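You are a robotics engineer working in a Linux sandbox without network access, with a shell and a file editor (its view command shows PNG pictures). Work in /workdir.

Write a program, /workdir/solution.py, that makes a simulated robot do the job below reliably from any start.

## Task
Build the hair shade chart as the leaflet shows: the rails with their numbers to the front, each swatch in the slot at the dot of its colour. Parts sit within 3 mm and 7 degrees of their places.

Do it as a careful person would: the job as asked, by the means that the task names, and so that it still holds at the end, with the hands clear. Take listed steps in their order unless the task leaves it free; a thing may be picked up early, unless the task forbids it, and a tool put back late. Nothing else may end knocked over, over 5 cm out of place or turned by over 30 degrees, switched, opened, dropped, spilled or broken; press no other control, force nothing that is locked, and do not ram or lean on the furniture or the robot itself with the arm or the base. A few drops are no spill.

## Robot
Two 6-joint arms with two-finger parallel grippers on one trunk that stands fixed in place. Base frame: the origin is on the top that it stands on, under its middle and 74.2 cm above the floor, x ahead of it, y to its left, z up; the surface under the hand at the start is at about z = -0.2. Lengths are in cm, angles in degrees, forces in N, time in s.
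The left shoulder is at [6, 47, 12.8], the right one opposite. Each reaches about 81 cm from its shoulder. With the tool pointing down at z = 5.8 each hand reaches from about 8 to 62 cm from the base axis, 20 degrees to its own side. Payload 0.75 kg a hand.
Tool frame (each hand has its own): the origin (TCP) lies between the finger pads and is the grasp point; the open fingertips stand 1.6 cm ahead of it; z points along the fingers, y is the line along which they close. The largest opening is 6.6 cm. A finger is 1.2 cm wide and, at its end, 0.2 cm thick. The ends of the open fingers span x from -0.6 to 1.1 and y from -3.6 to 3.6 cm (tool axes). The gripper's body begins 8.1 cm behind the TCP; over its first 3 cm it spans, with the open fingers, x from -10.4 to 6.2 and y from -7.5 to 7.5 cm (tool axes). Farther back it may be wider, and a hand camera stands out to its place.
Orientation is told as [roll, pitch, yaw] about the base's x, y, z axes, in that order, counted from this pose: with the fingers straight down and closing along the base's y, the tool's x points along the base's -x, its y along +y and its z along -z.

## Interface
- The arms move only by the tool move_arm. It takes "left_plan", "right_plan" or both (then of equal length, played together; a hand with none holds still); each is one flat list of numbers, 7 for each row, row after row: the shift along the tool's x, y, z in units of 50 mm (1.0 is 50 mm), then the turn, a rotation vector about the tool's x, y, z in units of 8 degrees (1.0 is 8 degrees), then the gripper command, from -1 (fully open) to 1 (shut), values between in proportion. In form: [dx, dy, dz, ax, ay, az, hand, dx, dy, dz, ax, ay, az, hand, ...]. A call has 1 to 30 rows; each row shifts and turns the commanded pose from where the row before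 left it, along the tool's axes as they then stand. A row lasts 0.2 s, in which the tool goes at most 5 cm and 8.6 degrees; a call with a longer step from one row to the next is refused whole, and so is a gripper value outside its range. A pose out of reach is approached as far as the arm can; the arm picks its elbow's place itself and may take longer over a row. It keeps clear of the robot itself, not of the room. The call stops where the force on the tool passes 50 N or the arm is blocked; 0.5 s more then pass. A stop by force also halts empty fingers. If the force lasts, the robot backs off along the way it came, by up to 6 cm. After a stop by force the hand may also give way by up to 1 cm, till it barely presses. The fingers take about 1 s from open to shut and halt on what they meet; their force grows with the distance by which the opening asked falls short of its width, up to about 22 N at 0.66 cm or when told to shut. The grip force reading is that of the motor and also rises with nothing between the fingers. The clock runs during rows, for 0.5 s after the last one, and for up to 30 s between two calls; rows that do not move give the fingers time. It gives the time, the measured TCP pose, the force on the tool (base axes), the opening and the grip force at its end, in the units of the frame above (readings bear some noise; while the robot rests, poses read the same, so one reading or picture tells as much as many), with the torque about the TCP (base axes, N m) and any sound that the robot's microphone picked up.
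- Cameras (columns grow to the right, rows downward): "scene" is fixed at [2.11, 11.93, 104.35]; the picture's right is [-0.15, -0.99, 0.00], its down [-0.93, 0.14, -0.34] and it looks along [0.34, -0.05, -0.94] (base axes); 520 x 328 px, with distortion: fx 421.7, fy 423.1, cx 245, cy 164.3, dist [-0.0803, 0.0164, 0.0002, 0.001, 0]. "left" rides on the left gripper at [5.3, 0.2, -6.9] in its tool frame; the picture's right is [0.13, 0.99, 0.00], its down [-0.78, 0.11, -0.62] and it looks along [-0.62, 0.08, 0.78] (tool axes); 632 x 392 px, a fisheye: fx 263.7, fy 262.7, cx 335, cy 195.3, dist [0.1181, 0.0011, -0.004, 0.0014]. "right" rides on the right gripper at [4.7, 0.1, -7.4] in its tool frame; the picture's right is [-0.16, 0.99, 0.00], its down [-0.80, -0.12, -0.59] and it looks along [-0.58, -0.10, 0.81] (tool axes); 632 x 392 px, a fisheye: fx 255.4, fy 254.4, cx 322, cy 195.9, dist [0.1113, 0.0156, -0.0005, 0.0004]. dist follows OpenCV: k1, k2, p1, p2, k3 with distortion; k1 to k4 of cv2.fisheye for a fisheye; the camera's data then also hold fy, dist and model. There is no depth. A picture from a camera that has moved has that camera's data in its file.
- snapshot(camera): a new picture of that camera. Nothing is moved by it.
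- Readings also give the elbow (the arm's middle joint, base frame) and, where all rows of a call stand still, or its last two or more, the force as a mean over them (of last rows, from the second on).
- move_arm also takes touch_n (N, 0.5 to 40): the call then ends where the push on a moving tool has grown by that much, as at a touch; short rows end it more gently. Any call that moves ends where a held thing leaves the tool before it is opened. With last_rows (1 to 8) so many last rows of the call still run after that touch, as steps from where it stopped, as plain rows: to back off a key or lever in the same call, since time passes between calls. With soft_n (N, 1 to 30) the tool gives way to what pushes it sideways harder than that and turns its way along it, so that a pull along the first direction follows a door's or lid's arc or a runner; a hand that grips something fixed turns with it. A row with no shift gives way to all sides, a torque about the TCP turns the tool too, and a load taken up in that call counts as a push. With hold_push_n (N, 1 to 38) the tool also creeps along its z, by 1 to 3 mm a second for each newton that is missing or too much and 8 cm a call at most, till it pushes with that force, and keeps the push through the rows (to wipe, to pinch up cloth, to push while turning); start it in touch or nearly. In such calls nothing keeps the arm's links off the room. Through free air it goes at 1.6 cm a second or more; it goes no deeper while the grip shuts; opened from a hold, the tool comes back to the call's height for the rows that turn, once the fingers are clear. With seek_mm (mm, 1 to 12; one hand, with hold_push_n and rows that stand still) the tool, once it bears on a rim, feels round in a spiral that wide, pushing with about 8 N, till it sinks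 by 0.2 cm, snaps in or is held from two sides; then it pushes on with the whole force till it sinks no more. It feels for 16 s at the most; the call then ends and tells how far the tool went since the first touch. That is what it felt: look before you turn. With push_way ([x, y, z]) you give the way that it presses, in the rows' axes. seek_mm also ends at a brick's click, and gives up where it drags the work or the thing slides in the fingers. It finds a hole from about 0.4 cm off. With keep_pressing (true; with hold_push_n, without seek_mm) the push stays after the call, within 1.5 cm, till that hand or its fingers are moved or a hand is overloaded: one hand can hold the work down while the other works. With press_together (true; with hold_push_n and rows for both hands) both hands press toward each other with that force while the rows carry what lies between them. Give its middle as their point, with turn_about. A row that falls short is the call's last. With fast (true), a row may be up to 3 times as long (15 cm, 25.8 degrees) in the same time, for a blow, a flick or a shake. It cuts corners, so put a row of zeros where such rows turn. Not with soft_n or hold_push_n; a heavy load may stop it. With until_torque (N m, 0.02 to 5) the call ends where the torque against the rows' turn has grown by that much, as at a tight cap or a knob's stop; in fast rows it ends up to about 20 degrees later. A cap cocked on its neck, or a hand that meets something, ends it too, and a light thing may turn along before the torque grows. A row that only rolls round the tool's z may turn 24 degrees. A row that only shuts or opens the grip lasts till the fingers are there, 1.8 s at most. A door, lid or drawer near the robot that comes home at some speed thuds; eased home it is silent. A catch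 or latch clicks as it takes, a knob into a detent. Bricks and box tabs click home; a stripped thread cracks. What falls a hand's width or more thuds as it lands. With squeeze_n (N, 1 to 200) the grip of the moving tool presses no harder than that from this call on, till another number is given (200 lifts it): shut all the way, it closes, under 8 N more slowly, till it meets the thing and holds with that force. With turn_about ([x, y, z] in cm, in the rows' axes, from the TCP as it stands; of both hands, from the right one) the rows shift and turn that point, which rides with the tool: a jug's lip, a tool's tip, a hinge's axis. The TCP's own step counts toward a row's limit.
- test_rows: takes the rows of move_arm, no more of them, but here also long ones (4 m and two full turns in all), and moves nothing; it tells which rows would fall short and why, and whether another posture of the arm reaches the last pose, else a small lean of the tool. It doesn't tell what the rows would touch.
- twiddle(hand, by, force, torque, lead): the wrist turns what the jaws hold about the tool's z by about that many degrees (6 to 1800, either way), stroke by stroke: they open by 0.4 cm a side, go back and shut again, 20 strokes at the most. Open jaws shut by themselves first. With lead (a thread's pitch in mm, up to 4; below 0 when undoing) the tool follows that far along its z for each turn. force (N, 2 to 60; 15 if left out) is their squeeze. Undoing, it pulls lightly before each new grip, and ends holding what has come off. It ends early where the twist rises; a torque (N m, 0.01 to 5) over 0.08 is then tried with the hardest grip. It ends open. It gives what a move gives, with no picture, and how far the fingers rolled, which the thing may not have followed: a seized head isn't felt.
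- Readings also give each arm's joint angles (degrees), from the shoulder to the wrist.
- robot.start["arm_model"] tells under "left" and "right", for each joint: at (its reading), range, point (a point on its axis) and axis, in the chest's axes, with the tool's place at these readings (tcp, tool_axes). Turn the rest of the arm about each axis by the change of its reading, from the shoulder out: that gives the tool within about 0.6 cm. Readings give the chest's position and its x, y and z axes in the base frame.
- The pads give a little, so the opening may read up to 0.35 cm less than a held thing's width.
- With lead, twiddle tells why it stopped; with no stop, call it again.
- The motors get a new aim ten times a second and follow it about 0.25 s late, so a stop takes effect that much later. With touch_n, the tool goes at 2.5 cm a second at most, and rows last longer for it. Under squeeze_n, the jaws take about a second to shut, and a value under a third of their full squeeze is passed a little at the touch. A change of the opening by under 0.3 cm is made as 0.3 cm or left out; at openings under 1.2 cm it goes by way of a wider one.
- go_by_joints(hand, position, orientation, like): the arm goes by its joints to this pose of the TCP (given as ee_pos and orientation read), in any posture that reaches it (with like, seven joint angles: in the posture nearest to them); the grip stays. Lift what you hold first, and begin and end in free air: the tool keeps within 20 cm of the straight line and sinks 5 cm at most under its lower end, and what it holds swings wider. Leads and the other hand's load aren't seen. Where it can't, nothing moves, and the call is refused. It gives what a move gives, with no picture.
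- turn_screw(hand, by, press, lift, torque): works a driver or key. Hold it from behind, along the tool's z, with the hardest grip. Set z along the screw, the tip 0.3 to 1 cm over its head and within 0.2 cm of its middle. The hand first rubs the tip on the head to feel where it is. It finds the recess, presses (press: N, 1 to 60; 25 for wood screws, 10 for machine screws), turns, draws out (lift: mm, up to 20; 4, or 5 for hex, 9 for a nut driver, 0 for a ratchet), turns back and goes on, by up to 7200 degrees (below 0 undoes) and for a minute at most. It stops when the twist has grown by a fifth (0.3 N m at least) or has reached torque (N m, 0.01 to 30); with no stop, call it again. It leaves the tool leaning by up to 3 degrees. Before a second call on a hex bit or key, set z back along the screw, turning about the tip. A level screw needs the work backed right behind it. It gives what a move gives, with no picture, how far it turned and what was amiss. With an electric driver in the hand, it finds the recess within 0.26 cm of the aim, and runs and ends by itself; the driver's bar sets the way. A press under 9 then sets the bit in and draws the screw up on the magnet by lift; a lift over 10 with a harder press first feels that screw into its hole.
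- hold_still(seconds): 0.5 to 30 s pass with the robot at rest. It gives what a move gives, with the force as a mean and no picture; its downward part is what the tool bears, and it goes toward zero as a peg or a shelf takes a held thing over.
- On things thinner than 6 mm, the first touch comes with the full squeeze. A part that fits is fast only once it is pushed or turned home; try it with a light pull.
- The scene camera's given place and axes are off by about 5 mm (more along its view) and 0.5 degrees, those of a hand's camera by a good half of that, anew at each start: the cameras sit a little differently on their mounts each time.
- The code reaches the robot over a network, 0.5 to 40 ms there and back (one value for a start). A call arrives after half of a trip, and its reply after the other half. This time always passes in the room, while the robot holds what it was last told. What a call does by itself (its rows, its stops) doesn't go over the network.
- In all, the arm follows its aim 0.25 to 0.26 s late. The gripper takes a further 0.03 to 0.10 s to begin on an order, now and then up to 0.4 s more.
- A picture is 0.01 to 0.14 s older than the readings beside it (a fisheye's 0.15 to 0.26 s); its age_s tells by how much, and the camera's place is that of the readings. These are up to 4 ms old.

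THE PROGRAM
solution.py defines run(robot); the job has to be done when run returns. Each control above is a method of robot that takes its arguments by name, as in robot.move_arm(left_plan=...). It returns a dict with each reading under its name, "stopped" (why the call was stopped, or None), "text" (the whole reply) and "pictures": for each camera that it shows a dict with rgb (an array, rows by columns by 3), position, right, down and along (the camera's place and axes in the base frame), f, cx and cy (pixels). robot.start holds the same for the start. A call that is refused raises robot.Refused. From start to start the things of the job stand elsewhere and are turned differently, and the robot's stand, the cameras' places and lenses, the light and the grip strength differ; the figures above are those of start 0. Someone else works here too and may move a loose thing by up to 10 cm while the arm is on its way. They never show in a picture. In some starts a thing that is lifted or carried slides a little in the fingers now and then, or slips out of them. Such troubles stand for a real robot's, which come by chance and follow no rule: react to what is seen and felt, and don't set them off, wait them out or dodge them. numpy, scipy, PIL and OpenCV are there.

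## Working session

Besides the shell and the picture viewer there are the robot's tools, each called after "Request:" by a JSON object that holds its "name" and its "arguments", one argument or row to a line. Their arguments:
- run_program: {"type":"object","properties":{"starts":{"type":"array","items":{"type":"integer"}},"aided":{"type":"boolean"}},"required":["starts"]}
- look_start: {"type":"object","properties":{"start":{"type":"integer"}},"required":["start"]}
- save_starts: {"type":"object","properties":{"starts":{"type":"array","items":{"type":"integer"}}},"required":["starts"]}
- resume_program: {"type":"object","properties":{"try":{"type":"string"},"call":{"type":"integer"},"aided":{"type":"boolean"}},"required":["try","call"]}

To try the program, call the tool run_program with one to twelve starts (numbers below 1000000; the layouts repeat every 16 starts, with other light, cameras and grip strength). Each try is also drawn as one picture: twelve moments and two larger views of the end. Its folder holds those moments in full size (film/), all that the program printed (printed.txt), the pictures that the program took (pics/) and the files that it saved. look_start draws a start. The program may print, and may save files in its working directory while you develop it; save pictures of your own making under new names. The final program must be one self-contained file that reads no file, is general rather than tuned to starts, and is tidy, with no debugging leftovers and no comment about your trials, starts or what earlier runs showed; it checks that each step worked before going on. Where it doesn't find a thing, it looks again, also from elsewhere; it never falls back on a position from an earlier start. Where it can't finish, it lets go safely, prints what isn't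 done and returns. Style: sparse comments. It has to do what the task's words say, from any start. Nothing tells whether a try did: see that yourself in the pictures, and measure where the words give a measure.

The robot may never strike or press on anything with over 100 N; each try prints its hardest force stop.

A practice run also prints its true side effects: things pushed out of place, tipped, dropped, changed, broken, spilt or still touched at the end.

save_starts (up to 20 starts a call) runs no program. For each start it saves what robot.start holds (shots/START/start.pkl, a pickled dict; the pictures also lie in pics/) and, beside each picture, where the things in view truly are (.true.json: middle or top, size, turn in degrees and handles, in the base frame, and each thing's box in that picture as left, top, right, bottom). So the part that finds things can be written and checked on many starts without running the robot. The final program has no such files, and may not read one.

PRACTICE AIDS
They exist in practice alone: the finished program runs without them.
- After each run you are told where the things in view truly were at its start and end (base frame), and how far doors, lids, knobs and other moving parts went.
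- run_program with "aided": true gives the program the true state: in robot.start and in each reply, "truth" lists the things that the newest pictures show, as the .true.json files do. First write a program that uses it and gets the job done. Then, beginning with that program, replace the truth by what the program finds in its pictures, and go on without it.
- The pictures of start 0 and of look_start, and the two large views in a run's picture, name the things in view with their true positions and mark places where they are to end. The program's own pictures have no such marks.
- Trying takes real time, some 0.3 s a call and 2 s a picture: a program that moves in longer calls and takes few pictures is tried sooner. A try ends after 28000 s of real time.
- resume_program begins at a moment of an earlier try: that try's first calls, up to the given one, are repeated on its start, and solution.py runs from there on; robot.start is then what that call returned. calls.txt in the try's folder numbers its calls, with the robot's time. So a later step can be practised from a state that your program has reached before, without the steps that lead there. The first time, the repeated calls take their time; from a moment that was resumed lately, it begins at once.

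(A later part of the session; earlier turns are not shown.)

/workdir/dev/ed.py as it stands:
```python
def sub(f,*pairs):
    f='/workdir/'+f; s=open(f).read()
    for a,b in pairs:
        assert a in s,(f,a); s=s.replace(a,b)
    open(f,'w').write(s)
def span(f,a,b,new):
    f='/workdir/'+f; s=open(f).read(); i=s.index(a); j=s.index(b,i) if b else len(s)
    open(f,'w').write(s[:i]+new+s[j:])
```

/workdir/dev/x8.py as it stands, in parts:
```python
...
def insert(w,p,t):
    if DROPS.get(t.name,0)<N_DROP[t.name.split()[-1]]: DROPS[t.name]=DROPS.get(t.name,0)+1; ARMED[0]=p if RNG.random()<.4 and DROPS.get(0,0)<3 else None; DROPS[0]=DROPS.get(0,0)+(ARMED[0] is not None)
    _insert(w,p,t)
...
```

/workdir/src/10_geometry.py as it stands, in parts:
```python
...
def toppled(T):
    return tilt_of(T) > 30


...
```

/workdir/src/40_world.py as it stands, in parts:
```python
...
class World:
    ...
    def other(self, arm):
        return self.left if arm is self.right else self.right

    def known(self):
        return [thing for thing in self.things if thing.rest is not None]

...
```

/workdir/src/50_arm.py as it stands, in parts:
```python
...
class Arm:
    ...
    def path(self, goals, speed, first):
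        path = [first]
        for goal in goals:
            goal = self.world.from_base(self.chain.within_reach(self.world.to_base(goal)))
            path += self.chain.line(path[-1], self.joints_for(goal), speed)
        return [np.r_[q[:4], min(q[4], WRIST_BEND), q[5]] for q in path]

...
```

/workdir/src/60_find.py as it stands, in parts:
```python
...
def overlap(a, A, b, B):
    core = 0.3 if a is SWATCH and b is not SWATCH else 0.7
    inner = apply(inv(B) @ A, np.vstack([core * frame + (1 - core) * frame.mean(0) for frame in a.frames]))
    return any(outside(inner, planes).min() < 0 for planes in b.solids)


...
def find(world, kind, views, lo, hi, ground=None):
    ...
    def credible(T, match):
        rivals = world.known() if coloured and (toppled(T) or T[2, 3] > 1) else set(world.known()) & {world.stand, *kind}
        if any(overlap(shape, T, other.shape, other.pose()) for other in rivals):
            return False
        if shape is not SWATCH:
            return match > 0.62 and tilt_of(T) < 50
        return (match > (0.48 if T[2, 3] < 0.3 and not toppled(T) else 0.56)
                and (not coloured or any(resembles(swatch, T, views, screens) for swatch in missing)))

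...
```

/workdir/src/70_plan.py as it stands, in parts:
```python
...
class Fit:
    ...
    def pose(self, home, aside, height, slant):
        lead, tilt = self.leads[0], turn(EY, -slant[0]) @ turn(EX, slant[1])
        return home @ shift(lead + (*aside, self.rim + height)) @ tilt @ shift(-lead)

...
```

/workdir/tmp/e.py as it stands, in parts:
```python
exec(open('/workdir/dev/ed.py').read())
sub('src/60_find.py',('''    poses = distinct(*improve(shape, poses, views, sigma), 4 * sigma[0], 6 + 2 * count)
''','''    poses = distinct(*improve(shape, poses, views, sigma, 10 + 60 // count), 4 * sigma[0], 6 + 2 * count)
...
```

```bash
cd /workdir && cat dev/mk.sh dev/debug.py dev/x4.py dev/x8.py dev/x9.py dev/sum.py dev/lg.sh
```

```text
#!/bin/bash
cd /workdir; cat src/*.py dev/debug.py "$@" > solution.py; python3 -c "exec(open('solution.py').read())"

# ---- development only
import pickle, traceback, os
np.set_printoptions(precision=2,suppress=True,linewidth=200,floatmode='fixed',sign=' ')
TAPE=[]; TAPEF=[]; LOOKS={}; LOGF=[None]; NLOOK=[0]; OUT=['.']; CLOCK=[0,0]
def log(*a):
    if LOGF[0] is None: LOGF[0]=open(OUT[0]+'/log.txt','w')
    print('[%d]'%CLOCK[1],*[('%.2f'%v if isinstance(v,(float,np.floating)) else v) for v in a],file=LOGF[0],flush=True)
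class Rec:
    def __init__(s,r): s.r=r; s.start=r.start; s.Refused=r.Refused; TAPEF.append(open('tape.pkl','wb')); s.keep(('start',{},s.pack(r.start)))
    def keep(s,x): pickle.dump(x,TAPEF[-1]); TAPEF[-1].flush(); TAPE[:]=TAPE[-5:]+[x]
    def pack(s,r):
        d=dict(r); d['pictures']={k:{**v,'rgb':cv2.imencode('.png',v['rgb'])[1]} for k,v in (r.get('pictures') or {}).items()}; return d
    def __getattr__(s,n):
        def f(**k):
            CLOCK[1]+=1
            r=getattr(s.r,n)(**k); s.keep((n,k,s.pack(r))); CLOCK[0]=r.get('time_s',CLOCK[0])
            extra=[l for l in r['text'].split('\n') if not l.startswith(('time_s','left_','right_','chest','left joints allow','right joints allow'))]
            if n!='snapshot' and (r['stopped'] or extra): log('REPLY',n,r['stopped'],' | '.join(extra)[:400])
            return r
        return f
def draw(view, edges, sc=1.5, text=''):
    im=cv2.resize(np.clip(view.rgb,0,255).astype(np.uint8)[::-1,::-1,::-1],None,fx=sc,fy=sc,interpolation=cv2.INTER_CUBIC)
    for e in edges:
        ok=getattr(e,'ok',np.ones(len(e.uv)))
        for u,n,o in zip((view.size-1-e.uv+.5)*sc-.5,e.normal,ok):
            t=n[::-1]*[1,-1]*1.5
            cv2.line(im,tuple(np.rint((u-t)*16).astype(int)),tuple(np.rint((u+t)*16).astype(int)),(0,255,0) if o>.3 else (0,0,255),1,cv2.LINE_AA,4)
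    cv2.putText(im,text,(5,20),0,.6,(0,255,255),2)
    return im
_look=World.look
def _dlook(s,arm,*d):
    t=time.process_time(); v=_look(s,arm,*d); n=CLOCK[1]
    cv2.imwrite(OUT[0]+'/v%04d.jpg'%n,draw(v,v.edges.values(),1.5,'%d %s'%(n,arm.name)),[1,88])
    log('look',arm.name,'stand %.2f'%s.stand.match,*['%s %.2f/%d'%(t.name.split()[0],t.match,t.seen) for t in s.known() if t is not s.stand and (t.holder or (t.seen>12 and t.match<.5))])
    LOOKS[n]=dict(arm=arm.name,camera=v.camera,scale=s.scale(),hands={a.name:(a.hand(),a.gap,a.mount) for a in s.arms},things={t.name:(t.pose(),t.holder and t.holder.name,t.match,t.seen) for t in s.known()})
    return v
World.look=_dlook
def wrap(main):
    def run(robot):
        t=time.time()
        try: main(Rec(robot))
        except Exception: log(traceback.format_exc()); print(traceback.format_exc()[-600:])
        finally: pickle.dump(LOOKS,open('looks.pkl','wb')); pickle.dump(GO,open('go.pkl','wb')); log('real %.0f cpu %.0f mb %d'%(time.time()-t,time.process_time(),__import__('resource').getrusage(0).ru_maxrss/1024))
    return run
def save(w,name):
    pickle.dump(dict(x=w.state.x,P=w.state.P,origin=w.origin,things=[(t.rest,t.seat,t.mounted,t.holder and t.holder.name) for t in w.things],colours=[t.colours for t in w.things],
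        arms=[{k:getattr(a,k) for k in ('q','aim','grip','joints','zero','mount','gap')}|{'ch':a.chain.__dict__} for a in w.arms]),open(name,'wb'))
def load(w,name):
    d=pickle.load(open(name,'rb')); w.state.x,w.state.P,w.origin=d['x'],d['P'],d['origin']
    for t,(t.rest,t.seat,t.mounted,h) in zip(w.things,d['things']): t.holder=h and getattr(w,h)
    for t,c in zip(w.things,d.get('colours',[])): t.colours=c
    for a,v in zip(w.arms,d['arms']): a.chain.__dict__.update(v.pop('ch')); a.__dict__.update(v)
    return w
def pstr(p):
    if p.hold is None: return 'none'
    h=p.hold
    return '%s c%.1f %s w%.1f sp%.1f lean %d cam %d roll %d %s'%(p.arm.name,p.cost,h.grip[:3,3].round(1).tolist(),h.width,h.gap-h.width,h.lean,h.camera,p.roll,'' if p.spot is None else 'spot %s tilt %d'%(p.spot[:3,3],tilt_of(p.spot)))
def tw(T): return to_twist(T)/[1,1,1,DEG,DEG,DEG]
def rel(arm, hold, T): return tw(inv(arm.hand() @ inv(hold.hand(arm, np.eye(4))) @ hold.grip) @ T @ hold.grip)
def around(name,before=None,after=None,owner=None):
    f=getattr(owner,name) if owner else globals()[name]
    def g(*a,**k):
        if before: before(*a,**k)
        r=f(*a,**k)
        if after: after(r,*a,**k)
        return r
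    if owner: setattr(owner,name,g)
    else: globals()[name]=g
GO=[]
def _ago(r,a,*goals,speed=2.5,free=True):
    GO[-1].update(want=a.joints_for(goals[-1]),got=a.joints,speed=speed,free=free)
    t=[t for t in a.world.things if t.holder is a]
    tq=None if free else [x for x in TAPE[-5:] if x[0]=='move_arm'][-1][2][a.name+'_ft_torque']
    m=t and fit_of(t[0].shape,a).miss(t[0])
    if t and abs(m).max()<4: log('  air ' if free else '  push',*m,a.force.tolist(),*([] if free else [tq]))
    elif speed<1: log('  go',(a.tips()-goals[-1]@shift(TIP*a.world.scale()))[:3,3],a.force.tolist())
around('go',lambda a,*g,**k:GO.append(dict(call=CLOCK[1],arm=a.name,start=a.joints,n=len(g))),_ago,Arm)
around('watch',None,lambda r,w,t,h,*a:log('watch',t.holder.gap*w.scale(),t.match,rel(t.holder,h,t.pose())))
around('engage',None,lambda r,*a:log('IN' if r else 'OUT'))
around('carry',lambda w,p,t:(save(w,'w%d.pkl'%CLOCK[1]),log('=====',t.name,pstr(p))))
FITS=[]
around('fit',None,lambda r,*a:FITS.append(r))
def _aloc(r,w,t,rest,v):
    r=FITS
    alt=max([x for x in r if not near(t.shape,x[0],rest)],key=lambda x:x[1],default=(rest,0))
    log('placed' if len(v)==2 else 'final',t.name.split()[0],'LOST' if t.rest is None else 'HOME' if t.mounted else 'AWAY','%.2f'%r[0][1],tw(inv(rest)@(r[0][0] if t.rest is None else t.pose())),'alt %.2f'%alt[1],tw(inv(rest)@alt[0])[:3],'st',tw(w.stand.pose())[[0,1,5]])
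around('locate',lambda *a:FITS.clear(),_aloc)
around('search',lambda w,t:(save(w,'w%d.pkl'%CLOCK[1]),log('SEARCH',t.name,t.last)),lambda r,w,t:log('FOUND',t.rest is not None and tw(t.pose())))
around('inspect',lambda w:(save(w,'w%d.pkl'%CLOCK[1]),log('INSPECT')))
_print=print
def print(*a,**k):
    if not k and len(a)==1 and LOGF[0] not in (None,__import__('sys').stdout) and not hasattr(LOGF[0],'getvalue'): log('SETBACK' if ':' in a[0] else 'SAID',a[0])
    _print(*a,**k)
def yaw_of(T): return np.arctan2(-T[0, 1], T[1, 1]) / DEG
main=run
run=wrap(main)
# drops the carried parts at random rows of their way; only the first steps of the job
DROPS={}; ARMED=[None]; RNG=np.random.default_rng(int(time.time()*1000)%2**31); N_DROP={'rail':0,'sign':0,'swatch':1}
_insert=insert
def insert(w,p,t):
    if DROPS.get(t.name,0)<N_DROP[t.name.split()[-1]]: DROPS[t.name]=DROPS.get(t.name,0)+1; ARMED[0]=p if RNG.random()<.4 and DROPS.get(0,0)<3 else None; DROPS[0]=DROPS.get(0,0)+(ARMED[0] is not None)
    _insert(w,p,t)
LEFT=[0]
around('send',lambda a,aims,**k:LEFT.__setitem__(0,len(aims)),None,Arm)
class Dropper:
    def __init__(s,r): s.r=r; s.start=r.start; s.Refused=r.Refused
    def __getattr__(s,n): return getattr(s.r,n)
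    def move_arm(s,**k):
        p=ARMED[0]
        if p is None: return s.r.move_arm(**k)
        key=p.arm.name+'_plan'; rows=np.array(k[key]).reshape(-1,7)
        if LEFT[0]>40 and RNG.random()<.6: LEFT[0]-=30; return s.r.move_arm(**k)
        ARMED[0]=None; n=int(RNG.uniform(.1,.85)*len(rows))
        log('DROP at row',n,'of',len(rows)); rows=rows[:n+1]; rows[-1,6]=1-(p.hold.width+.35)/3.3
        r=dict(s.r.move_arm(**{key:[float(v) for v in rows.ravel()]})); r['stopped']='injected'; r[p.arm.name+'_finger_gap']=0.0
        return r
main=run
run=wrap(lambda r:main(Dropper(r)))
# drops the sign early in its carry, looks at it and ends
ARMED=[None]; RNG=np.random.default_rng(int(time.time()*1000)%2**31); N=[0]
_insert=insert
def insert(w,p,t):
    if t is w.sign and N[0]<NDROP: N[0]+=1; ARMED[0]=p
    _insert(w,p,t)
class Dropper:
    def __init__(s,r): s.r=r; s.start=r.start; s.Refused=r.Refused
    def __getattr__(s,n): return getattr(s.r,n)
    def move_arm(s,**k):
        p=ARMED[0]
        if p is None: return s.r.move_arm(**k)
        key=p.arm.name+'_plan'; rows=np.array(k[key]).reshape(-1,7)
        ARMED[0]=None; n=int(RNG.choice([2,3,3,4,5,6,7,8,10,13,16]))
        log('DROP at row',n,'of',len(rows)); rows=rows[:n+2]; rows[-2:,6]=1-(p.hold.width+.8)/3.3
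        r=dict(s.r.move_arm(**{key:[float(v) for v in rows.ravel()]})); r['stopped']='injected'; r[p.arm.name+'_finger_gap']=0.0
        return r
main=run
run=wrap(lambda r:main(Dropper(r)))
NDROP=1
# sum.py RUNPREFIX : one line a start: attempts for each carry
import sys,glob,re
for d in sorted(glob.glob('/workdir/runs/%s*'%sys.argv[1]),key=lambda s:(s.split('_start')[0],int(s.split('start')[-1]))):
    out='';real=''
    try: L=open(d+'/log.txt').read().split('\n')
    except OSError: continue
    for l in L:
        w=l.split()
        if len(w)<2: continue
        if w[1]=='=====': out+=' '+w[2][:3]+('_' if 'tilt 9' in l or 'tilt 8' in l else '^' if 'w1.8' in l else '>' if 'spot' in l else '')
        elif w[1]=='OUT': out+='x%s'%(w[0] if not out.endswith(('x',']')) else '')
        elif w[1]=='REPLY': out+='!'
        elif w[1]=='SETBACK': out+='{%s %s}'%(w[0],' '.join(w[2:]).split('swatch: ')[-1][:60])
        elif w[1]=='real': real=' '.join(w)
    print(d.split('/')[-1],out,real)
#!/bin/bash
# lg.sh RUN lo hi
grep -v ' look ' /workdir/runs/$1/log.txt | awk -v lo=$2 -v hi=$3 '{n=substr($1,2)+0; if(n>=lo && n<=hi) print}' | cut -c1-${4:-110}
```

```bash
cd /workdir && cat src/30_vision.py src/40_world.py
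```

```text
# ---------------------------------------------------------------- pictures

BINS = 16


class View:
    """One picture of a hand camera."""

    def __init__(self, picture):
        self.rgb = np.asarray(picture['rgb'], np.float32)
        self.focal = np.array([picture['f'], picture.get('fy', picture['f'])])
        self.centre = np.array([picture['cx'], picture['cy']])
        self.dist = np.asarray(picture['dist'], float)
        axes = np.array([picture['right'], picture['down'], picture['along']]).T
        self.read = pose(Rotation.from_matrix(axes).as_matrix(), picture['position'])
        self.size = np.array(self.rgb.shape[1::-1])
        self.free = cv2.circle(np.zeros(self.rgb.shape[:2], np.uint8), tuple(map(int, self.centre)),
                               int(0.49 * self.size[0]) - 4, 1, -1)
        self.free[:4] = self.free[-4:] = self.free[:, :4] = self.free[:, -4:] = 0
        self.camera = self.beside_fingers = self._chamfer = None
        self.screens, self.fresh = [], True

    def mask_fingers(self, shape, T):
        free = self.free.copy()
        for frame in shape.frames:
            hull = cv2.convexHull(self.project(apply(T, frame)).astype(np.int32))
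            cv2.polylines(cv2.fillConvexPoly(free, hull, 0), [hull], True, 0, 8)
        self.beside_fingers = free > 0

    def project(self, P):
        r = np.hypot(P[..., 0], P[..., 1]) + 1e-9
        t = np.arctan2(r, P[..., 2])
        t2, k = t * t, self.dist
        bent = t * (1 + t2 * (k[0] + t2 * (k[1] + t2 * (k[2] + t2 * k[3]))))
        return P[..., :2] * (bent / r)[..., None] * self.focal + self.centre

    def pixel(self, uv):
        at = np.clip(np.rint(uv).astype(int), 0, self.size - 1)
        return at[..., 1], at[..., 0]

    def contains(self, uv):
        return self.free[self.pixel(uv)] > 0

    def pick(self, image, uv):
        flat = uv.reshape(len(uv), -1, 2).astype(np.float32)
        out = cv2.remap(image, flat[..., 0], flat[..., 1], cv2.INTER_LINEAR, borderMode=cv2.BORDER_REPLICATE)
        return out.reshape(*uv.shape[:-1], 3)

    def chamfer(self, uv, normal, side):
        """Distance in pixels to the nearest edge of the picture that runs the same way."""
        if self._chamfer is None:
            smooth = cv2.GaussianBlur(np.sqrt(self.rgb + 8) * 22, (0, 0), 0.9)
            gx, gy = cv2.Sobel(smooth, cv2.CV_32F, 1, 0), cv2.Sobel(smooth, cv2.CV_32F, 0, 1)
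            best = (gx * gx + gy * gy).argmax(2)[..., None]
            gx, gy = (np.take_along_axis(g, best, 2)[..., 0] for g in (gx, gy))
            edges = cv2.Canny(gx.astype(np.int16), gy.astype(np.int16), 22, 40, L2gradient=True) > 0
            angle = np.arctan2(gy, gx)
            maps = np.array([cv2.distanceTransform(
                (~(edges & (np.cos(angle - k * 2 * np.pi / BINS) > 0.92))).astype(np.uint8), cv2.DIST_L2, 3)
                for k in range(BINS)])
            maps = np.rint(np.minimum(maps, 85) * 3).astype(np.uint8)
            self._chamfer = np.concatenate([maps, np.minimum(maps, np.roll(maps, BINS // 2, 0))])
        angle = np.arctan2(normal[..., 1], normal[..., 0]) + np.pi * (side < 0)
        k = np.rint(angle * BINS / (2 * np.pi)).astype(int) % BINS + BINS * (side == 0)
        return self._chamfer[(k, *self.pixel(uv))] / 3

    def edge_offsets(self, uv, normal, side, reach):
        """How far along each normal the edge lies (pixels, told in linear light), and how distinct it is (0 to 1)."""
        steps = np.arange(-np.ceil(reach) - 3.5, np.ceil(reach) + 3.6, 0.5)
        along = normal[:, ::-1] * [1, -1]
        profile = self.pick(self.rgb, uv[:, None, None] + steps[:, None, None] * normal[:, None, None]
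                            + np.array([-1.3, 0, 1.3])[:, None] * along[:, None, None]).mean(2)
        slope, linear = (2 * gaussian_filter1d(p, 1.4, axis=1, order=1) for p in (profile, profile ** 2.2))
        strength = np.sqrt((slope ** 2).mean(2))
        strength *= side[:, None] * slope.mean(2) > -0.3 * strength
        peak = (strength >= np.roll(strength, 1, 1)) & (strength > np.roll(strength, -1, 1)) & (np.abs(steps) <= reach)
        i, k = np.arange(len(uv)), (np.sqrt(strength) * np.exp(-0.7 * (steps / reach) ** 2) * peak).argmax(1)
        a, b, c = (np.log((linear[i, k + d] ** 2).sum(1) + 1) for d in (-2, 0, 2))
        offset = steps[k] + np.clip(0.5 * (a - c) / np.minimum(a - 2 * b + c, -0.2), -0.8, 0.8)
        return offset, np.clip((strength[i, k] - 2) / 6, 0, 1) * peak[i, k]


def hidden(points, eye, planes):
    """Which points a convex solid hides from the eye."""
    start = points @ planes[:, :3].T + planes[:, 3] + 0.02
    end = planes[:, :3] @ eye + planes[:, 3] + 0.02
    with np.errstate(divide='ignore', invalid='ignore'):
        t = start / (start - end)
    enter = np.where(start > 0, np.where(end > 0, 2, t), 0).max(1)
    leave = np.where((start <= 0) & (end > 0), t, 1).min(1)
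    return enter < leave


def unhidden(points, eye, screens):
    ok = np.ones(len(points), bool)
    for shape, T in screens:
        local, lens = apply(inv(T), points), apply(inv(T), eye)
        for planes in shape.solids:
            ok &= ~hidden(local, lens, planes)
    return ok


def facing(rows, eyes):
    """Which edge samples show from each eye: marks on a face that is turned to it, and outlines."""
    P, face, beyond = rows[:, 0:3], rows[:, 9:12], rows[:, 12:15]
    least = 0.1 * np.linalg.norm(eyes, axis=-1, keepdims=True) * ~beyond.any(1)
    return (eyes @ face.T - (P * face).sum(1) > least) & (eyes @ beyond.T <= (P * beyond).sum(1))


class Edges:
    """The edge samples of a thing that a picture should show."""

    def __init__(self, view, rows):
        self.view, self.P, self.tangent, self.inward = view, rows[:, 0:3], rows[:, 3:6], rows[:, 6:9]
        self.side, self.slack, self.group = rows[:, 15], rows[:, 16], rows[:, 17].astype(int)

    def project(self, placed):
        view = self.view
        T = inv(view.camera) @ placed
        P = apply(T, self.P)
        self.uv = view.project(P)
        D = np.stack([(view.project(P + 1e-4 * e) - self.uv) * 1e4 for e in np.eye(3)], 2)
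        tangent = np.einsum('nij,nj->ni', D, self.tangent @ T[:3, :3].T)
        self.normal = across(tangent, np.einsum('nij,nj->ni', D, self.inward @ T[:3, :3].T))
        self.share = np.minimum(np.linalg.norm(tangent, axis=1) / 4, 1)
        self.zoom = view.focal[0] / np.linalg.norm(P, axis=1)
        D = D @ view.camera[:3, :3].T
        self.flow = np.concatenate([D, np.cross(apply(placed, self.P)[:, None], D)], 2)
        return self

    def measure(self, reach):
        """Finds the edges nearby and sums up what they tell of a twist of the thing."""
        offset, distinct = self.view.edge_offsets(self.uv, self.normal, self.side, reach)
        self.ok = distinct * np.clip(1 - (offset / (1.2 * reach)) ** 2, 0, 1) ** 2
        weight = self.ok * self.share
        self.found, self.expected = weight.sum(), self.share.sum()
        weight /= 0.4 ** 2 + np.bincount(self.group, weight)[self.group] * ((self.slack * self.zoom) ** 2 + 0.1 ** 2)
        J = np.einsum('ni,nij->nj', self.normal, self.flow)
        self.information, self.pull = J.T @ (J * weight[:, None]), J.T @ (weight * offset)
        return self


def across(tangent, inward):
    normal = unit(tangent[:, ::-1] * [1, -1])
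    return normal * np.sign((normal * inward).sum(1))[:, None]


def visible_edges(view, placed, screens):
    """For each shape and pose, its edges in the picture, or None."""
    eye, kept = view.camera[:3, 3], []
    for shape, T in placed:
        rows = shape.rows[facing(shape.rows, apply(inv(T), eye))]
        kept.append(rows[view.contains(view.project(apply(inv(view.camera) @ T, rows[:, :3])))])
    ok = unhidden(np.vstack([apply(T, rows[:, :3]) for (_, T), rows in zip(placed, kept)]), eye,
                  placed + screens + view.screens)
    return [Edges(view, rows[k]).project(T) if k.sum() > 3 else None
            for (_, T), rows, k in zip(placed, kept, np.split(ok, np.cumsum([len(rows) for rows in kept])))]


def lock_on(edges, covariance):
    """The likely twist that lays these edges best on those of their picture."""
    if not edges:
        return np.zeros(6)
    uv, normal, side, flow, share = (np.concatenate([getattr(e, name) for e in edges])
                                     for name in ('uv', 'normal', 'side', 'flow', 'share'))
    k = RANDOM.permutation(len(uv))[:300]
    values, vectors = np.linalg.eigh(covariance)
    modes = vectors * np.sqrt(np.maximum(values, 1e-12))
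    _, sizes, order = np.linalg.svd((flow[k] @ modes).reshape(-1, 6) / np.sqrt(len(k)), full_matrices=False)
    modes = modes @ order.T
    flow, best, pixels = (flow[k] @ modes).reshape(-1, 6), np.zeros((1, 6)), sizes[0]
    while pixels > (1 if best.any() else 2.2):
        z = np.vstack([best, RANDOM.choice(best, 1200) + RANDOM.normal(size=(1200, 6)) * np.minimum(1, pixels / sizes)])
        d = edges[0].view.chamfer(uv[k] + (z @ flow.T).reshape(len(z), -1, 2), normal[k], side[k])
        merit = (1 / (1 + (d / max(2, 0.4 * pixels)) ** 2)) @ share[k] / share[k].sum() - 0.003 * (z ** 2).sum(1)
        best, pixels = z[np.argsort(-merit)[:12]], 0.6 * pixels
    return modes @ best[0]


def colours_at(view, points, screens):
    uv = view.project(apply(inv(view.camera), points))
    ok = view.beside_fingers[view.pixel(uv)] & unhidden(points, view.camera[:3, 3], screens + view.screens)
    return view.rgb[view.pixel(uv[ok])]


# ---------------------------------------------------------------- what is known of the things

RESTING, RACKED, UNSETTLED = spread(0.12, 0.01, 0.1, 3), spread(0.04, 0.01, 0.1, 0.4), spread(0.12, 0.3, 1.5, 1.5)


class Filter:
    """Mean and covariance of everything that is estimated."""

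    def __init__(self):
        self.x, self.P = np.zeros(0), np.zeros((0, 0))

    def add(self, sigma):
        n, m = len(self.x), len(sigma)
        self.x, self.P = np.pad(self.x, (0, m)), np.pad(self.P, (0, m))
        block = np.arange(n, n + m)
        self.renew(block, sigma)
        return block

    def renew(self, block, sigma, kept=0.0):
        self.x[block] *= kept
        self.P[block] *= kept
        self.P[:, block] *= kept
        self.P[block, block] += (1 - kept ** 2) * np.square(sigma)

    def jacobian(self, function, block):
        """How the pose that a function gives moves, as a twist in the chart frame, with the state."""
        A, back = np.zeros((6, len(self.x))), inv(function())
        for i in block:
            self.x[i] += 1e-6
            D = function() @ back
            self.x[i] -= 1e-6
            A[:, i] = np.r_[D[:3, 3], D[2, 1], D[0, 2], D[1, 0]] * 1e6
        return A

    def explain(self, A, P, twist):
        """Moves the state so as to account for a twist, and returns the covariance that this leaves of P."""
        gain = P @ A.T @ np.linalg.inv(A @ P @ A.T + 1e-10 * np.eye(6))
        self.x += gain @ twist
        return P - gain @ A @ P

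    def observe(self, A, miss, sigma):
        gain = self.P @ A.T @ np.linalg.inv(A @ self.P @ A.T + np.diag(np.square(sigma)))
        self.x += gain @ miss
        self.P -= gain @ A @ self.P

    def solve(self, prior, measured):
        """One Gauss-Newton step on pairs of edges and their Jacobians; returns the covariance after it."""
        H = sum((A.T @ e.information @ A for e, A in measured), 0 * self.P)
        P = np.linalg.solve(np.eye(len(self.x)) + self.P @ H, self.P)
        self.x = prior + P @ (sum(A.T @ e.pull for e, A in measured) + H @ (self.x - prior))
        return (P + P.T) / 2


class Thing:
    """A part. Its pose counts from the hand that holds it, if one does."""

    def __init__(self, state, name, shape, parent=None, seat=None, shades=()):
        self.state, self.name, self.shape, self.block = state, name, shape, state.add(np.zeros(6))
        self.parent, self.seat, self.shades, self.colours, self.failed_grips = parent, seat, list(shades), [], []
        self.rest = self.holder = None
        self.mounted = self.searched = False
        self.match, self.seen, self.last = 0, 0, np.array([0, -28 if shape is SWATCH else 28])

    def local(self):
        return self.rest @ from_twist(self.state.x[self.block])

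    def pose(self):
        return self.holder.hand() @ self.local() if self.holder else self.local()

    def home(self):
        return self.parent.pose() @ shift(self.seat)

    def put(self, T, sigma):
        self.rest, self.holder = T, None
        self.state.renew(self.block, sigma)

    def lose(self):
        if self.rest is not None:
            self.last = self.pose()[:2, 3]
        self.rest, self.holder, self.mounted, self.searched = None, None, False, False

    def pass_to(self, holder):
        T, before, F = self.pose(), self.jacobian(), np.eye(len(self.state.x))
        self.rest, self.holder = inv(holder.hand()) @ T if holder else T, holder
        F[self.block] += adjoint(inv(T)) @ (before - self.jacobian())
        self.state.P = F @ self.state.P @ F.T

    def clamp(self, grip):
        """Shut pads hold the grip's frame midway between them and square to them."""
        T = self.local() @ grip
        A = adjoint(shift(-T[:3, 3])) @ self.state.jacobian(self.local, self.block)
        self.state.observe(A[[1, 5]], [-T[1, 3], T[0, 0] / T[1, 0]], (0.04, 0.3 * DEG))

    def jacobian(self):
        return self.state.jacobian(self.pose, np.r_[self.block, self.holder.block] if self.holder else self.block)


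class World:
    """The chart frame. It keeps the kit's nominal size, so the robot is scaled in it."""

    def __init__(self, robot):
        self.robot, self.state, self.origin = robot, Filter(), np.eye(4)
        self.block = self.state.add(np.r_[spread(1.5, 0.6, 0.05, 3), 0.025])
        self.arms = self.left, self.right = [Arm(self, name) for name in ('left', 'right')]
        self.bench, self.stand = Thing(self.state, 'bench', BENCH), Thing(self.state, 'stand', STAND)
        self.bench.put(np.eye(4), np.zeros(6))
        self.stand.put(np.eye(4), spread(0.03, 0, 0, 0.1))
        self.sign = Thing(self.state, 'header sign', SIGN, self.stand, GROOVE - GROOVE_DEPTH * EZ)
        self.rails, self.rows = [], []
        for step, (tone, shades) in enumerate(SHADES.items()):
            seat = (step - 1) * STEP_PITCH, 0, STEP_TOPS[step] + 0.07
            rail = Thing(self.state, tone + ' rail', RAIL, self.stand, seat, [dot for dot, _ in shades.values()])
            self.rails.append(rail)
            self.rows.append([Thing(self.state, name + ' swatch', SWATCH, rail, None, [tuft])
                              for name, (_, tuft) in shades.items()])
        self.swatches = sum(self.rows, [])
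        self.things = [self.bench, self.stand, self.sign] + self.rails + self.swatches

    def scale(self):
        return 1.035 + self.state.x[self.block[6]]

    def base(self):
        return from_twist(self.state.x[self.block[:6]]) @ scaled(self.origin, self.scale())

    def from_base(self, T):
        return self.base() @ scaled(T, self.scale())

    def to_base(self, T):
        return scaled(inv(self.base()) @ T, 1 / self.scale())

    def other(self, arm):
        return self.left if arm is self.right else self.right

    def known(self):
        return [thing for thing in self.things if thing.rest is not None]

    def placed(self, but=()):
        return [(thing.shape, thing.pose()) for thing in self.known() if thing not in but]

    def obstacles(self, but, more=()):
        return Solids([*self.placed(but), (MAST, self.base()), *more])

    def family(self, parent):
        return [parent] + [kin for t in self.known() if t.mounted and t.parent is parent for kin in self.family(t)]

    def loosen(self, things, sigma, frame):
        """Allows for a common movement of some things, told in a frame of the chart."""
        A = np.vstack([adjoint(inv(thing.pose()) @ frame) * sigma for thing in things])
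        block = np.concatenate([thing.block for thing in things])
        self.state.P[np.ix_(block, block)] += A @ A.T

    def memory(self):
        return self.origin, self.state.x.copy(), self.state.P.copy(), [(t.rest, t.match, t.seen) for t in self.things]

    def recall(self, memory):
        self.origin, self.state.x[:], self.state.P[:], things = memory
        for thing, values in zip(self.things, things):
            thing.rest, thing.match, thing.seen = values

    def look(self, arm, *doubts):
        """Takes a picture. For each doubt, it also tries whether that thing has moved by that spread in that frame."""
        view = arm.snapshot()
        before, chart = self.memory(), self.family(self.stand)
        self.fuse(view, arm)
        for thing, sigma, frame in doubts:
            if thing.seen > 10 and thing.match < 0.82:
                plain, match, edges = self.memory(), thing.match, view.edges
                self.recall(before)
                self.loosen(chart if thing in chart else [thing], sigma, frame)
                loose = self.memory()
                self.fuse(view, arm)
                if thing.match > max(match + 0.12, 0.5):
                    before = loose
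                else:
                    self.recall(plain)
                    view.camera, view.edges = arm.camera(), edges
        return view

    def fuse(self, view, arm):
        """Updates the state from a picture, and notes for each thing how well it matched.

        A further picture from a hand that has not moved tells nothing new about the parts that lie about.
        """
        state, prior, other = self.state, self.state.x.copy(), self.other(arm)

        def sight(things):
            view.camera = arm.camera()
            view.screens = arm.parts(arm.hand())[:1] + other.parts(other.hand())
            return dict(zip(things, visible_edges(view, [(t.shape, t.pose()) for t in things], self.placed(things))))

        for thing in self.things:
            thing.match = thing.seen = 0
        known = self.things[:2] + [t for t in self.known()[2:] if view.fresh or t.holder or t.mounted]
        camera = state.jacobian(arm.camera, arm.block)
        edges, jacobians, P = sight(known), {thing: thing.jacobian() - camera for thing in known}, state.P
        for group in [[t for t in known if not t.holder], self.family(self.stand)] + [[t] for t in known[2:]]:
            A, left = jacobians[group[0]], P
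            for part in (1, 0.3):
                shown = [edges[t].project(t.pose()) for t in group if edges[t]]
                twist = lock_on(shown, part ** 2 * A @ P @ A.T)
                left = state.explain(A, P, twist)
                if twist.any():
                    edges.update(sight(group))
            P = left
        edges = {thing: e for thing, e in edges.items() if e}
        for reach in (4, 3, 2.5, 2):
            for thing, e in edges.items():
                e.project(thing.pose()).measure(reach)
                thing.match, thing.seen = e.found / e.expected, e.expected
            P = state.solve(prior, [(e, jacobians[thing]) for thing, e in edges.items() if thing.match > 0.35])
            view.camera = arm.camera()
        state.P, view.edges = P, edges
        for thing in self.known():
            thing.rest = thing.local()
            state.x[thing.block] = 0
```

```bash
cd /workdir && python3 - <<'E'
import sys; sys.path.insert(0,'dev')
from ed import *
sub('src/60_find.py',("""        rivals = world.known() if coloured and (toppled(T) or T[2, 3] > 1) else set(world.known()) & {world.stand, *kind}
        if any(overlap(shape, T, other.shape, other.pose()) for other in rivals):
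""","""        fallen = coloured and (toppled(T) or T[2, 3] > 1)
        rivals = [other for other in world.known() if fallen or other in (world.stand, *kind)]
        if any(overlap(shape, T, other.shape, other.pose()) for other in rivals):
"""))
E
export OMP_NUM_THREADS=1; python3 dev/lint.py; python3 dev/smoke.py dev/x4.py 008_start1 | tail -1; bash dev/mk.sh dev/x8.py; df -h /workdir | tail -1
```

```text
unused def __lt__
unused global set()
unused attr set()
The chart is complete.
/dev/vda        252G   15G   67G  18% /
```

Request:
{"name": "run_program", "arguments": {
  "starts": [160,161,162,163,164,165],
  "aided": true
}}

```text
start 160: the program ran to its end; ended at 1861 s after 810 calls; force stops 0; side effects: none; picture: runs/031_start160/film.png
truly, at the start (base frame, cm): header sign middle [45.9, 39.4, 5.9], turned 96.0 degrees; natural shade rail middle [38.5, 39.6, 1.4], turned 88.0 degrees; hair swatch middle [37.3, -13.0, 4.1], turned 96.0 degrees; hair swatch middle [29.8, -23.3, 4.1], turned -84.0 degrees; hair swatch middle [38.2, -22.5, 4.1], turned 91.0 degrees; hair swatch middle [28.8, -13.8, 4.1], turned -84.0 degrees; hair swatch middle [38.7, -27.2, 4.1], turned -84.0 degrees; warm shade rail middle [29.1, 39.0, 1.4], turned 96.0 degrees; hair swatch middle [45.7, -12.1, 4.1], turned 96.0 degrees; hair swatch middle [45.2, -7.4, 4.1], turned 96.0 degrees; hair swatch middle [29.3, -18.5, 4.1], turned -84.0 degrees; hair swatch middle [30.3, -28.0, 4.1], turned -84.0 degrees; hair swatch middle [39.7, -16.6, 4.1], turned 94.0 degrees; cool shade rail middle [22.2, 38.4, 1.4], turned -84.0 degrees; hair swatch middle [46.6, -21.6, 4.1], turned 96.0 degrees; hair swatch middle [28.4, -9.0, 4.1], turned -84.0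 degrees
truly, at the end (base frame, cm): header sign middle [43.1, 11.4, 11.1], turned 96.0 degrees; natural shade rail middle [29.7, 10.0, 2.8], turned -84.0 degrees; hair swatch middle [29.2, 18.8, 6.0], turned 95.0 degrees; hair swatch middle [29.6, 14.4, 6.0], turned -84.0 degrees; hair swatch middle [30.1, 10.1, 6.0], turned 96.0 degrees; hair swatch middle [30.5, 5.7, 6.0], turned -84.0 degrees; hair swatch middle [30.9, 1.3, 6.0], turned -84.0 degrees; warm shade rail middle [34.6, 10.5, 4.8], turned -84.0 degrees; hair swatch middle [34.2, 19.3, 8.0], turned 96.0 degrees; hair swatch middle [34.6, 14.9, 8.0], turned 96.0 degrees; hair swatch middle [35.0, 10.6, 8.0], turned -84.0 degrees; hair swatch middle [35.4, 6.2, 8.0], turned -84.0 degrees; hair swatch middle [35.9, 1.8, 8.0], turned 96.0 degrees; cool shade rail middle [39.6, 11.1, 6.8], turned -84.0 degrees; hair swatch middle [39.2, 19.8, 10.0], turned 96.0 degrees; hair swatch middle [39.6, 15.5, 10.0], turned -84.0 degrees
natural rail: the natural rail is not where it was
teal swatch: injected
purple swatch: injected
green swatch: injected
green swatch: the robot is in its own way
The chart is complete.

start 161: the program ran to its end; ended at 1878 s after 803 calls; force stops 1, the hardest at 50 N; side effects: none; picture: runs/031_start161/film.png
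truly, at the start (base frame, cm): header sign middle [43.7, 38.6, 5.3], turned 96.0 degrees; natural shade rail middle [37.5, 38.1, 0.9], turned 106.0 degrees; hair swatch middle [37.5, -18.3, 3.5], turned 96.0 degrees; hair swatch middle [29.7, -23.7, 3.5], turned -84.0 degrees; hair swatch middle [40.5, -25.5, 3.5], turned -110.0 degrees; hair swatch middle [28.8, -14.4, 3.5], turned -84.0 degrees; hair swatch middle [45.2, -12.8, 3.5], turned 96.0 degrees; warm shade rail middle [30.4, 37.5, 0.9], turned 98.0 degrees; hair swatch middle [48.6, -25.6, 3.5], turned 89.0 degrees; hair swatch middle [37.9, -22.9, 3.5], turned -84.0 degrees; hair swatch middle [29.2, -19.0, 3.5], turned -84.0 degrees; hair swatch middle [30.1, -28.3, 3.5], turned -84.0 degrees; hair swatch middle [36.6, -9.0, 3.5], turned 96.0 degrees; cool shade rail middle [22.4, 36.6, 0.9], turned -84.0 degrees; hair swatch middle [46.1, -22.1, 3.5], turned -84.0 degrees; hair swatch middle [28.3, -9.8, 3.5], turned -84.0 degrees
truly, at the end (base frame, cm): header sign middle [42.8, 10.2, 10.3], turned 97.0 degrees; natural shade rail middle [29.7, 8.6, 2.2], turned -83.0 degrees; hair swatch middle [29.0, 17.1, 5.3], turned 97.0 degrees; hair swatch middle [29.5, 12.9, 5.3], turned -83.0 degrees; hair swatch middle [30.0, 8.6, 5.3], turned -83.0 degrees; hair swatch middle [30.6, 4.4, 5.3], turned -83.0 degrees; hair swatch middle [31.2, 0.2, 5.3], turned 98.0 degrees; warm shade rail middle [34.6, 9.2, 4.2], turned -83.0 degrees; hair swatch middle [33.8, 17.7, 7.2], turned 97.0 degrees; hair swatch middle [34.4, 13.5, 7.2], turned -83.0 degrees; hair swatch middle [35.0, 9.2, 7.2], turned -84.0 degrees; hair swatch middle [35.5, 5.0, 7.2], turned -83.0 degrees; hair swatch middle [36.0, 0.7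, 7.2], turned 97.0 degrees; cool shade rail middle [39.4, 9.8, 6.1], turned -83.0 degrees; hair swatch middle [38.7, 18.4, 9.2], turned -83.0 degrees; hair swatch middle [39.2, 14.1, 9.2], turned -83.0 degrees
teal swatch: injected
blue swatch: injected
blue swatch: the fingers missed it
blue swatch: the fingers missed it
blue swatch: stopped in row 1 (left hand): the force on the tool passed its limit at 50 N (the readings are from after the stop); the commanded pose is now the measured one
yellow swatch: injected
yellow swatch: the robot is in its own way
The chart is complete.

start 162: the program ran to its end; ended at 1629 s after 706 calls; force stops 0; side effects: none; picture: runs/031_start162/film.png
truly, at the start (base frame, cm): header sign middle [44.4, 34.1, 5.3], turned -83.0 degrees; natural shade rail middle [30.5, 30.5, 0.9], turned 96.0 degrees; hair swatch middle [41.0, -33.5, 3.5], turned 97.0 degrees; hair swatch middle [32.0, -29.8, 3.5], turned -83.0 degrees; hair swatch middle [39.2, -19.3, 3.5], turned -83.0 degrees; hair swatch middle [30.8, -20.4, 3.5], turned -83.0 degrees; hair swatch middle [44.8, -14.1, 3.5], turned 98.0 degrees; warm shade rail middle [36.6, 33.1, 0.9], turned 97.0 degrees; hair swatch middle [38.6, -14.6, 3.5], turned 97.0 degrees; hair swatch middle [38.1, -27.9, 3.5], turned -90.0 degrees; hair swatch middle [31.4, -25.1, 3.5], turned -83.0 degrees; hair swatch middle [32.6, -34.5, 3.5], turned -83.0 degrees; hair swatch middle [47.5, -18.3, 3.5], turned -83.0 degrees; cool shade rail middle [22.8, 31.4, 0.9], turned -83.0 degrees; hair swatch middle [47.2, -33.9, 3.5], turned 87.0 degrees; hair swatch middle [30.2, -15.7, 3.5], turned -83.0 degrees
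truly, at the end (base frame, cm): header sign middle [44.5, 5.0, 10.5], turned -83.0 degrees; natural shade rail middle [30.8, 3.2, 2.2], turned -83.0 degrees; hair swatch middle [30.1, 11.9, 5.4], turned 98.0 degrees; hair swatch middle [30.6, 7.6, 5.4], turned -83.0 degrees; hair swatch middle [31.2, 3.3, 5.4], turned -82.0 degrees; hair swatch middle [31.7, -1.1, 5.4], turned -83.0 degrees; hair swatch middle [32.3, -5.4, 5.4], turned 97.0 degrees; warm shade rail middle [35.8, 3.8, 4.2], turned -82.0 degrees; hair swatch middle [35.1, 12.5, 7.3], turned 98.0 degrees; hair swatch middle [35.6, 8.2, 7.3], turned -82.0 degrees; hair swatch middle [36.2, 3.9, 7.3], turned -82.0 degrees; hair swatch middle [36.8, -0.4, 7.3], turned -82.0 degrees; hair swatch middle [37.4, -4.8, 7.3], turned -82.0 degrees; cool shade rail middle [40.7, 4.5, 6.2], turned -83.0 degrees; hair swatch middle [39.9, 13.2, 9.3], turned 97.0 degrees; hair swatch middle [40.5, 8.9, 9.3], turned -83.0 degrees
purple swatch: injected
green swatch: injected
orange swatch: injected
orange swatch: the robot is in its own way
orange swatch: the orange swatch is not where it was
The chart is complete.

start 163: the program ran to its end; ended at 1226 s after 555 calls; force stops 0; side effects: none; picture: runs/031_start163/film.png
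truly, at the start (base frame, cm): header sign middle [36.7, 26.9, 5.1], turned 102.0 degrees; natural shade rail middle [31.3, 24.8, 0.9], turned 93.0 degrees; hair swatch middle [37.2, -28.6, 3.4], turned 102.0 degrees; hair swatch middle [30.4, -34.8, 3.4], turned -78.0 degrees; hair swatch middle [35.3, -19.8, 3.4], turned 102.0 degrees; hair swatch middle [28.4, -25.9, 3.4], turned -78.0 degrees; hair swatch middle [39.2, -37.5, 3.4], turned 102.0 degrees; warm shade rail middle [22.9, 23.8, 0.9], turned 102.0 degrees; hair swatch middle [44.7, -36.0, 3.4], turned 108.0 degrees; hair swatch middle [44.1, -22.5, 3.4], turned -78.0 degrees; hair swatch middle [29.4, -30.3, 3.4], turned -78.0 degrees; hair swatch middle [31.3, -39.2, 3.4], turned -78.0 degrees; hair swatch middle [46.0, -31.3, 3.4], turned -79.0 degrees; cool shade rail middle [16.4, 22.4, 0.9], turned -78.0 degrees; hair swatch middle [36.3, -24.2, 3.4], turned 102.0 degrees; hair swatch middle [27.5, -21.5, 3.4], turned -78.0 degrees
truly, at the end (base frame, cm): header sign middle [39.1, -0.7, 10.0], turned 102.0 degrees; natural shade rail middle [26.6, -3.3, 2.2], turned -78.0 degrees; hair swatch middle [25.2, 4.9, 5.1], turned 103.0 degrees; hair swatch middle [26.1, 0.8, 5.1], turned -77.0 degrees; hair swatch middle [27.0, -3.2, 5.1], turned 102.0 degrees; hair swatch middle [27.9, -7.3, 5.1], turned -77.0 degrees; hair swatch middle [28.8, -11.3, 5.1], turned 102.0 degrees; warm shade rail middle [31.2, -2.4, 4.1], turned -78.0 degrees; hair swatch middle [29.8, 5.8, 7.0], turned 103.0 degrees; hair swatch middle [30.7, 1.8, 7.0], turned -78.0 degrees; hair swatch middle [31.5, -2.3, 7.0], turned -78.0 degrees; hair swatch middle [32.4, -6.4, 7.0], turned -78.0 degrees; hair swatch middle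 [33.3, -10.4, 7.0], turned -78.0 degrees; cool shade rail middle [35.8, -1.3, 5.9], turned -78.0 degrees; hair swatch middle [34.5, 6.9, 8.9], turned 102.0 degrees; hair swatch middle [35.4, 2.9, 8.9], turned -78.0 degrees
purple swatch: injected
green swatch: injected
orange swatch: injected
The chart is complete.

start 164: the program ran to its end; ended at 1359 s after 609 calls; force stops 0; side effects: none; picture: runs/031_start164/film.png
truly, at the start (base frame, cm): header sign middle [37.0, 28.7, 5.4], turned 99.0 degrees; natural shade rail middle [31.5, 24.8, 1.2], turned -84.0 degrees; hair swatch middle [45.8, -34.7, 3.6], turned 99.0 degrees; hair swatch middle [29.5, -32.8, 3.6], turned -81.0 degrees; hair swatch middle [43.7, -21.5, 3.6], turned 99.0 degrees; hair swatch middle [28.1, -24.0, 3.6], turned -81.0 degrees; hair swatch middle [44.4, -25.9, 3.6], turned 101.0 degrees; warm shade rail middle [25.5, 25.3, 1.2], turned -81.0 degrees; hair swatch middle [35.3, -33.3, 3.6], turned 111.0 degrees; hair swatch middle [38.0, -35.9, 3.6], turned -81.0 degrees; hair swatch middle [28.8, -28.4, 3.6], turned -81.0 degrees; hair swatch middle [30.2, -37.2, 3.6], turned -81.0 degrees; hair swatch middle [35.2, -18.3, 3.6], turned 101.0 degrees; cool shade rail middle [19.0, 24.2, 1.2], turned -81.0 degrees; hair swatch middle [42.2, -30.7, 3.6], turned -75.0 degrees; hair swatch middle [27.4, -19.6, 3.6], turned -81.0 degrees
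truly, at the end (base frame, cm): header sign middle [40.1, 0.3, 10.2], turned 99.0 degrees; natural shade rail middle [27.6, -1.6, 2.5], turned -81.0 degrees; hair swatch middle [26.6, 6.5, 5.4], turned 99.0 degrees; hair swatch middle [27.3, 2.5, 5.4], turned -81.0 degrees; hair swatch middle [28.0, -1.5, 5.4], turned 99.0 degrees; hair swatch middle [28.6, -5.6, 5.4], turned -81.0 degrees; hair swatch middle [29.3, -9.6, 5.4], turned 99.0 degrees; warm shade rail middle [32.2, -1.0, 4.3], turned -81.0 degrees; hair swatch middle [31.3, 7.2, 7.3], turned 99.0 degrees; hair swatch middle [31.9, 3.1, 7.3], turned -81.0 degrees; hair swatch middle [32.6, -0.9, 7.3], turned -81.0 degrees; hair swatch middle [33.2, -4.9, 7.3], turned -81.0 degrees; hair swatch middle [33.9, -9.0, 7.3], turned 99.0 degrees; cool shade rail middle [36.8, -0.2, 6.2], turned -81.0 degrees; hair swatch middle [35.9, 7.9, 9.1], turned -81.0 degrees; hair swatch middle [36.5, 3.9, 9.1], turned -81.0 degrees
teal swatch: injected
green swatch: injected
grey swatch: injected
The chart is complete.

start 165: the program ran to its end; ended at 1576 s after 708 calls; force stops 0; side effects: none; picture: runs/031_start165/film.png
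truly, at the start (base frame, cm): header sign middle [49.8, 32.1, 5.6], turned 85.0 degrees; natural shade rail middle [41.8, 31.1, 1.1], turned -93.0 degrees; hair swatch middle [40.0, -33.9, 3.8], turned -95.0 degrees; hair swatch middle [23.6, -27.6, 3.8], turned -95.0 degrees; hair swatch middle [33.4, -14.2, 3.8], turned -93.0 degrees; hair swatch middle [24.6, -18.1, 3.8], turned -95.0 degrees; hair swatch middle [41.3, -19.7, 3.8], turned 85.0 degrees; warm shade rail middle [35.0, 33.5, 1.1], turned -95.0 degrees; hair swatch middle [40.9, -24.5, 3.8], turned -95.0 degrees; hair swatch middle [38.2, -27.2, 3.8], turned -103.0 degrees; hair swatch middle [24.1, -22.9, 3.8], turned -95.0 degrees; hair swatch middle [23.2, -32.3, 3.8], turned -95.0 degrees; hair swatch middle [32.0, -28.4, 3.8], turned -99.0 degrees; cool shade rail middle [28.1, 34.2, 1.1], turned -95.0 degrees; hair swatch middle [33.0, -18.9, 3.8], turned -95.0 degrees; hair swatch middle [25.0, -13.4, 3.8], turned -95.0 degrees
truly, at the end (base frame, cm): header sign middle [43.4, 3.8, 10.8], turned 84.0 degrees; natural shade rail middle [29.9, 5.0, 2.5], turned -95.0 degrees; hair swatch middle [31.1, 13.7, 5.7], turned -95.0 degrees; hair swatch middle [30.8, 9.3, 5.7], turned -95.0 degrees; hair swatch middle [30.4, 5.0, 5.7], turned -95.0 degrees; hair swatch middle [30.0, 0.6, 5.7], turned -95.0 degrees; hair swatch middle [29.6, -3.7, 5.7], turned 85.0 degrees; warm shade rail middle [34.9, 4.5, 4.5], turned -95.0 degrees; hair swatch middle [36.1, 13.2, 7.6], turned -96.0 degrees; hair swatch middle [35.7, 8.8, 7.6], turned 84.0 degrees; hair swatch middle [35.3, 4.5, 7.6], turned -95.0 degrees; hair swatch middle [34.8, 0.2, 7.6], turned -96.0 degrees; hair swatch middle [34.4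, -4.2, 7.6], turned -95.0 degrees; cool shade rail middle [39.8, 4.1, 6.5], turned -95.0 degrees; hair swatch middle [41.1, 12.7, 9.6], turned -95.0 degrees; hair swatch middle [40.7, 8.4, 9.6], turned -95.0 degrees
teal swatch: injected
grey swatch: injected
orange swatch: injected
The chart is complete.
```

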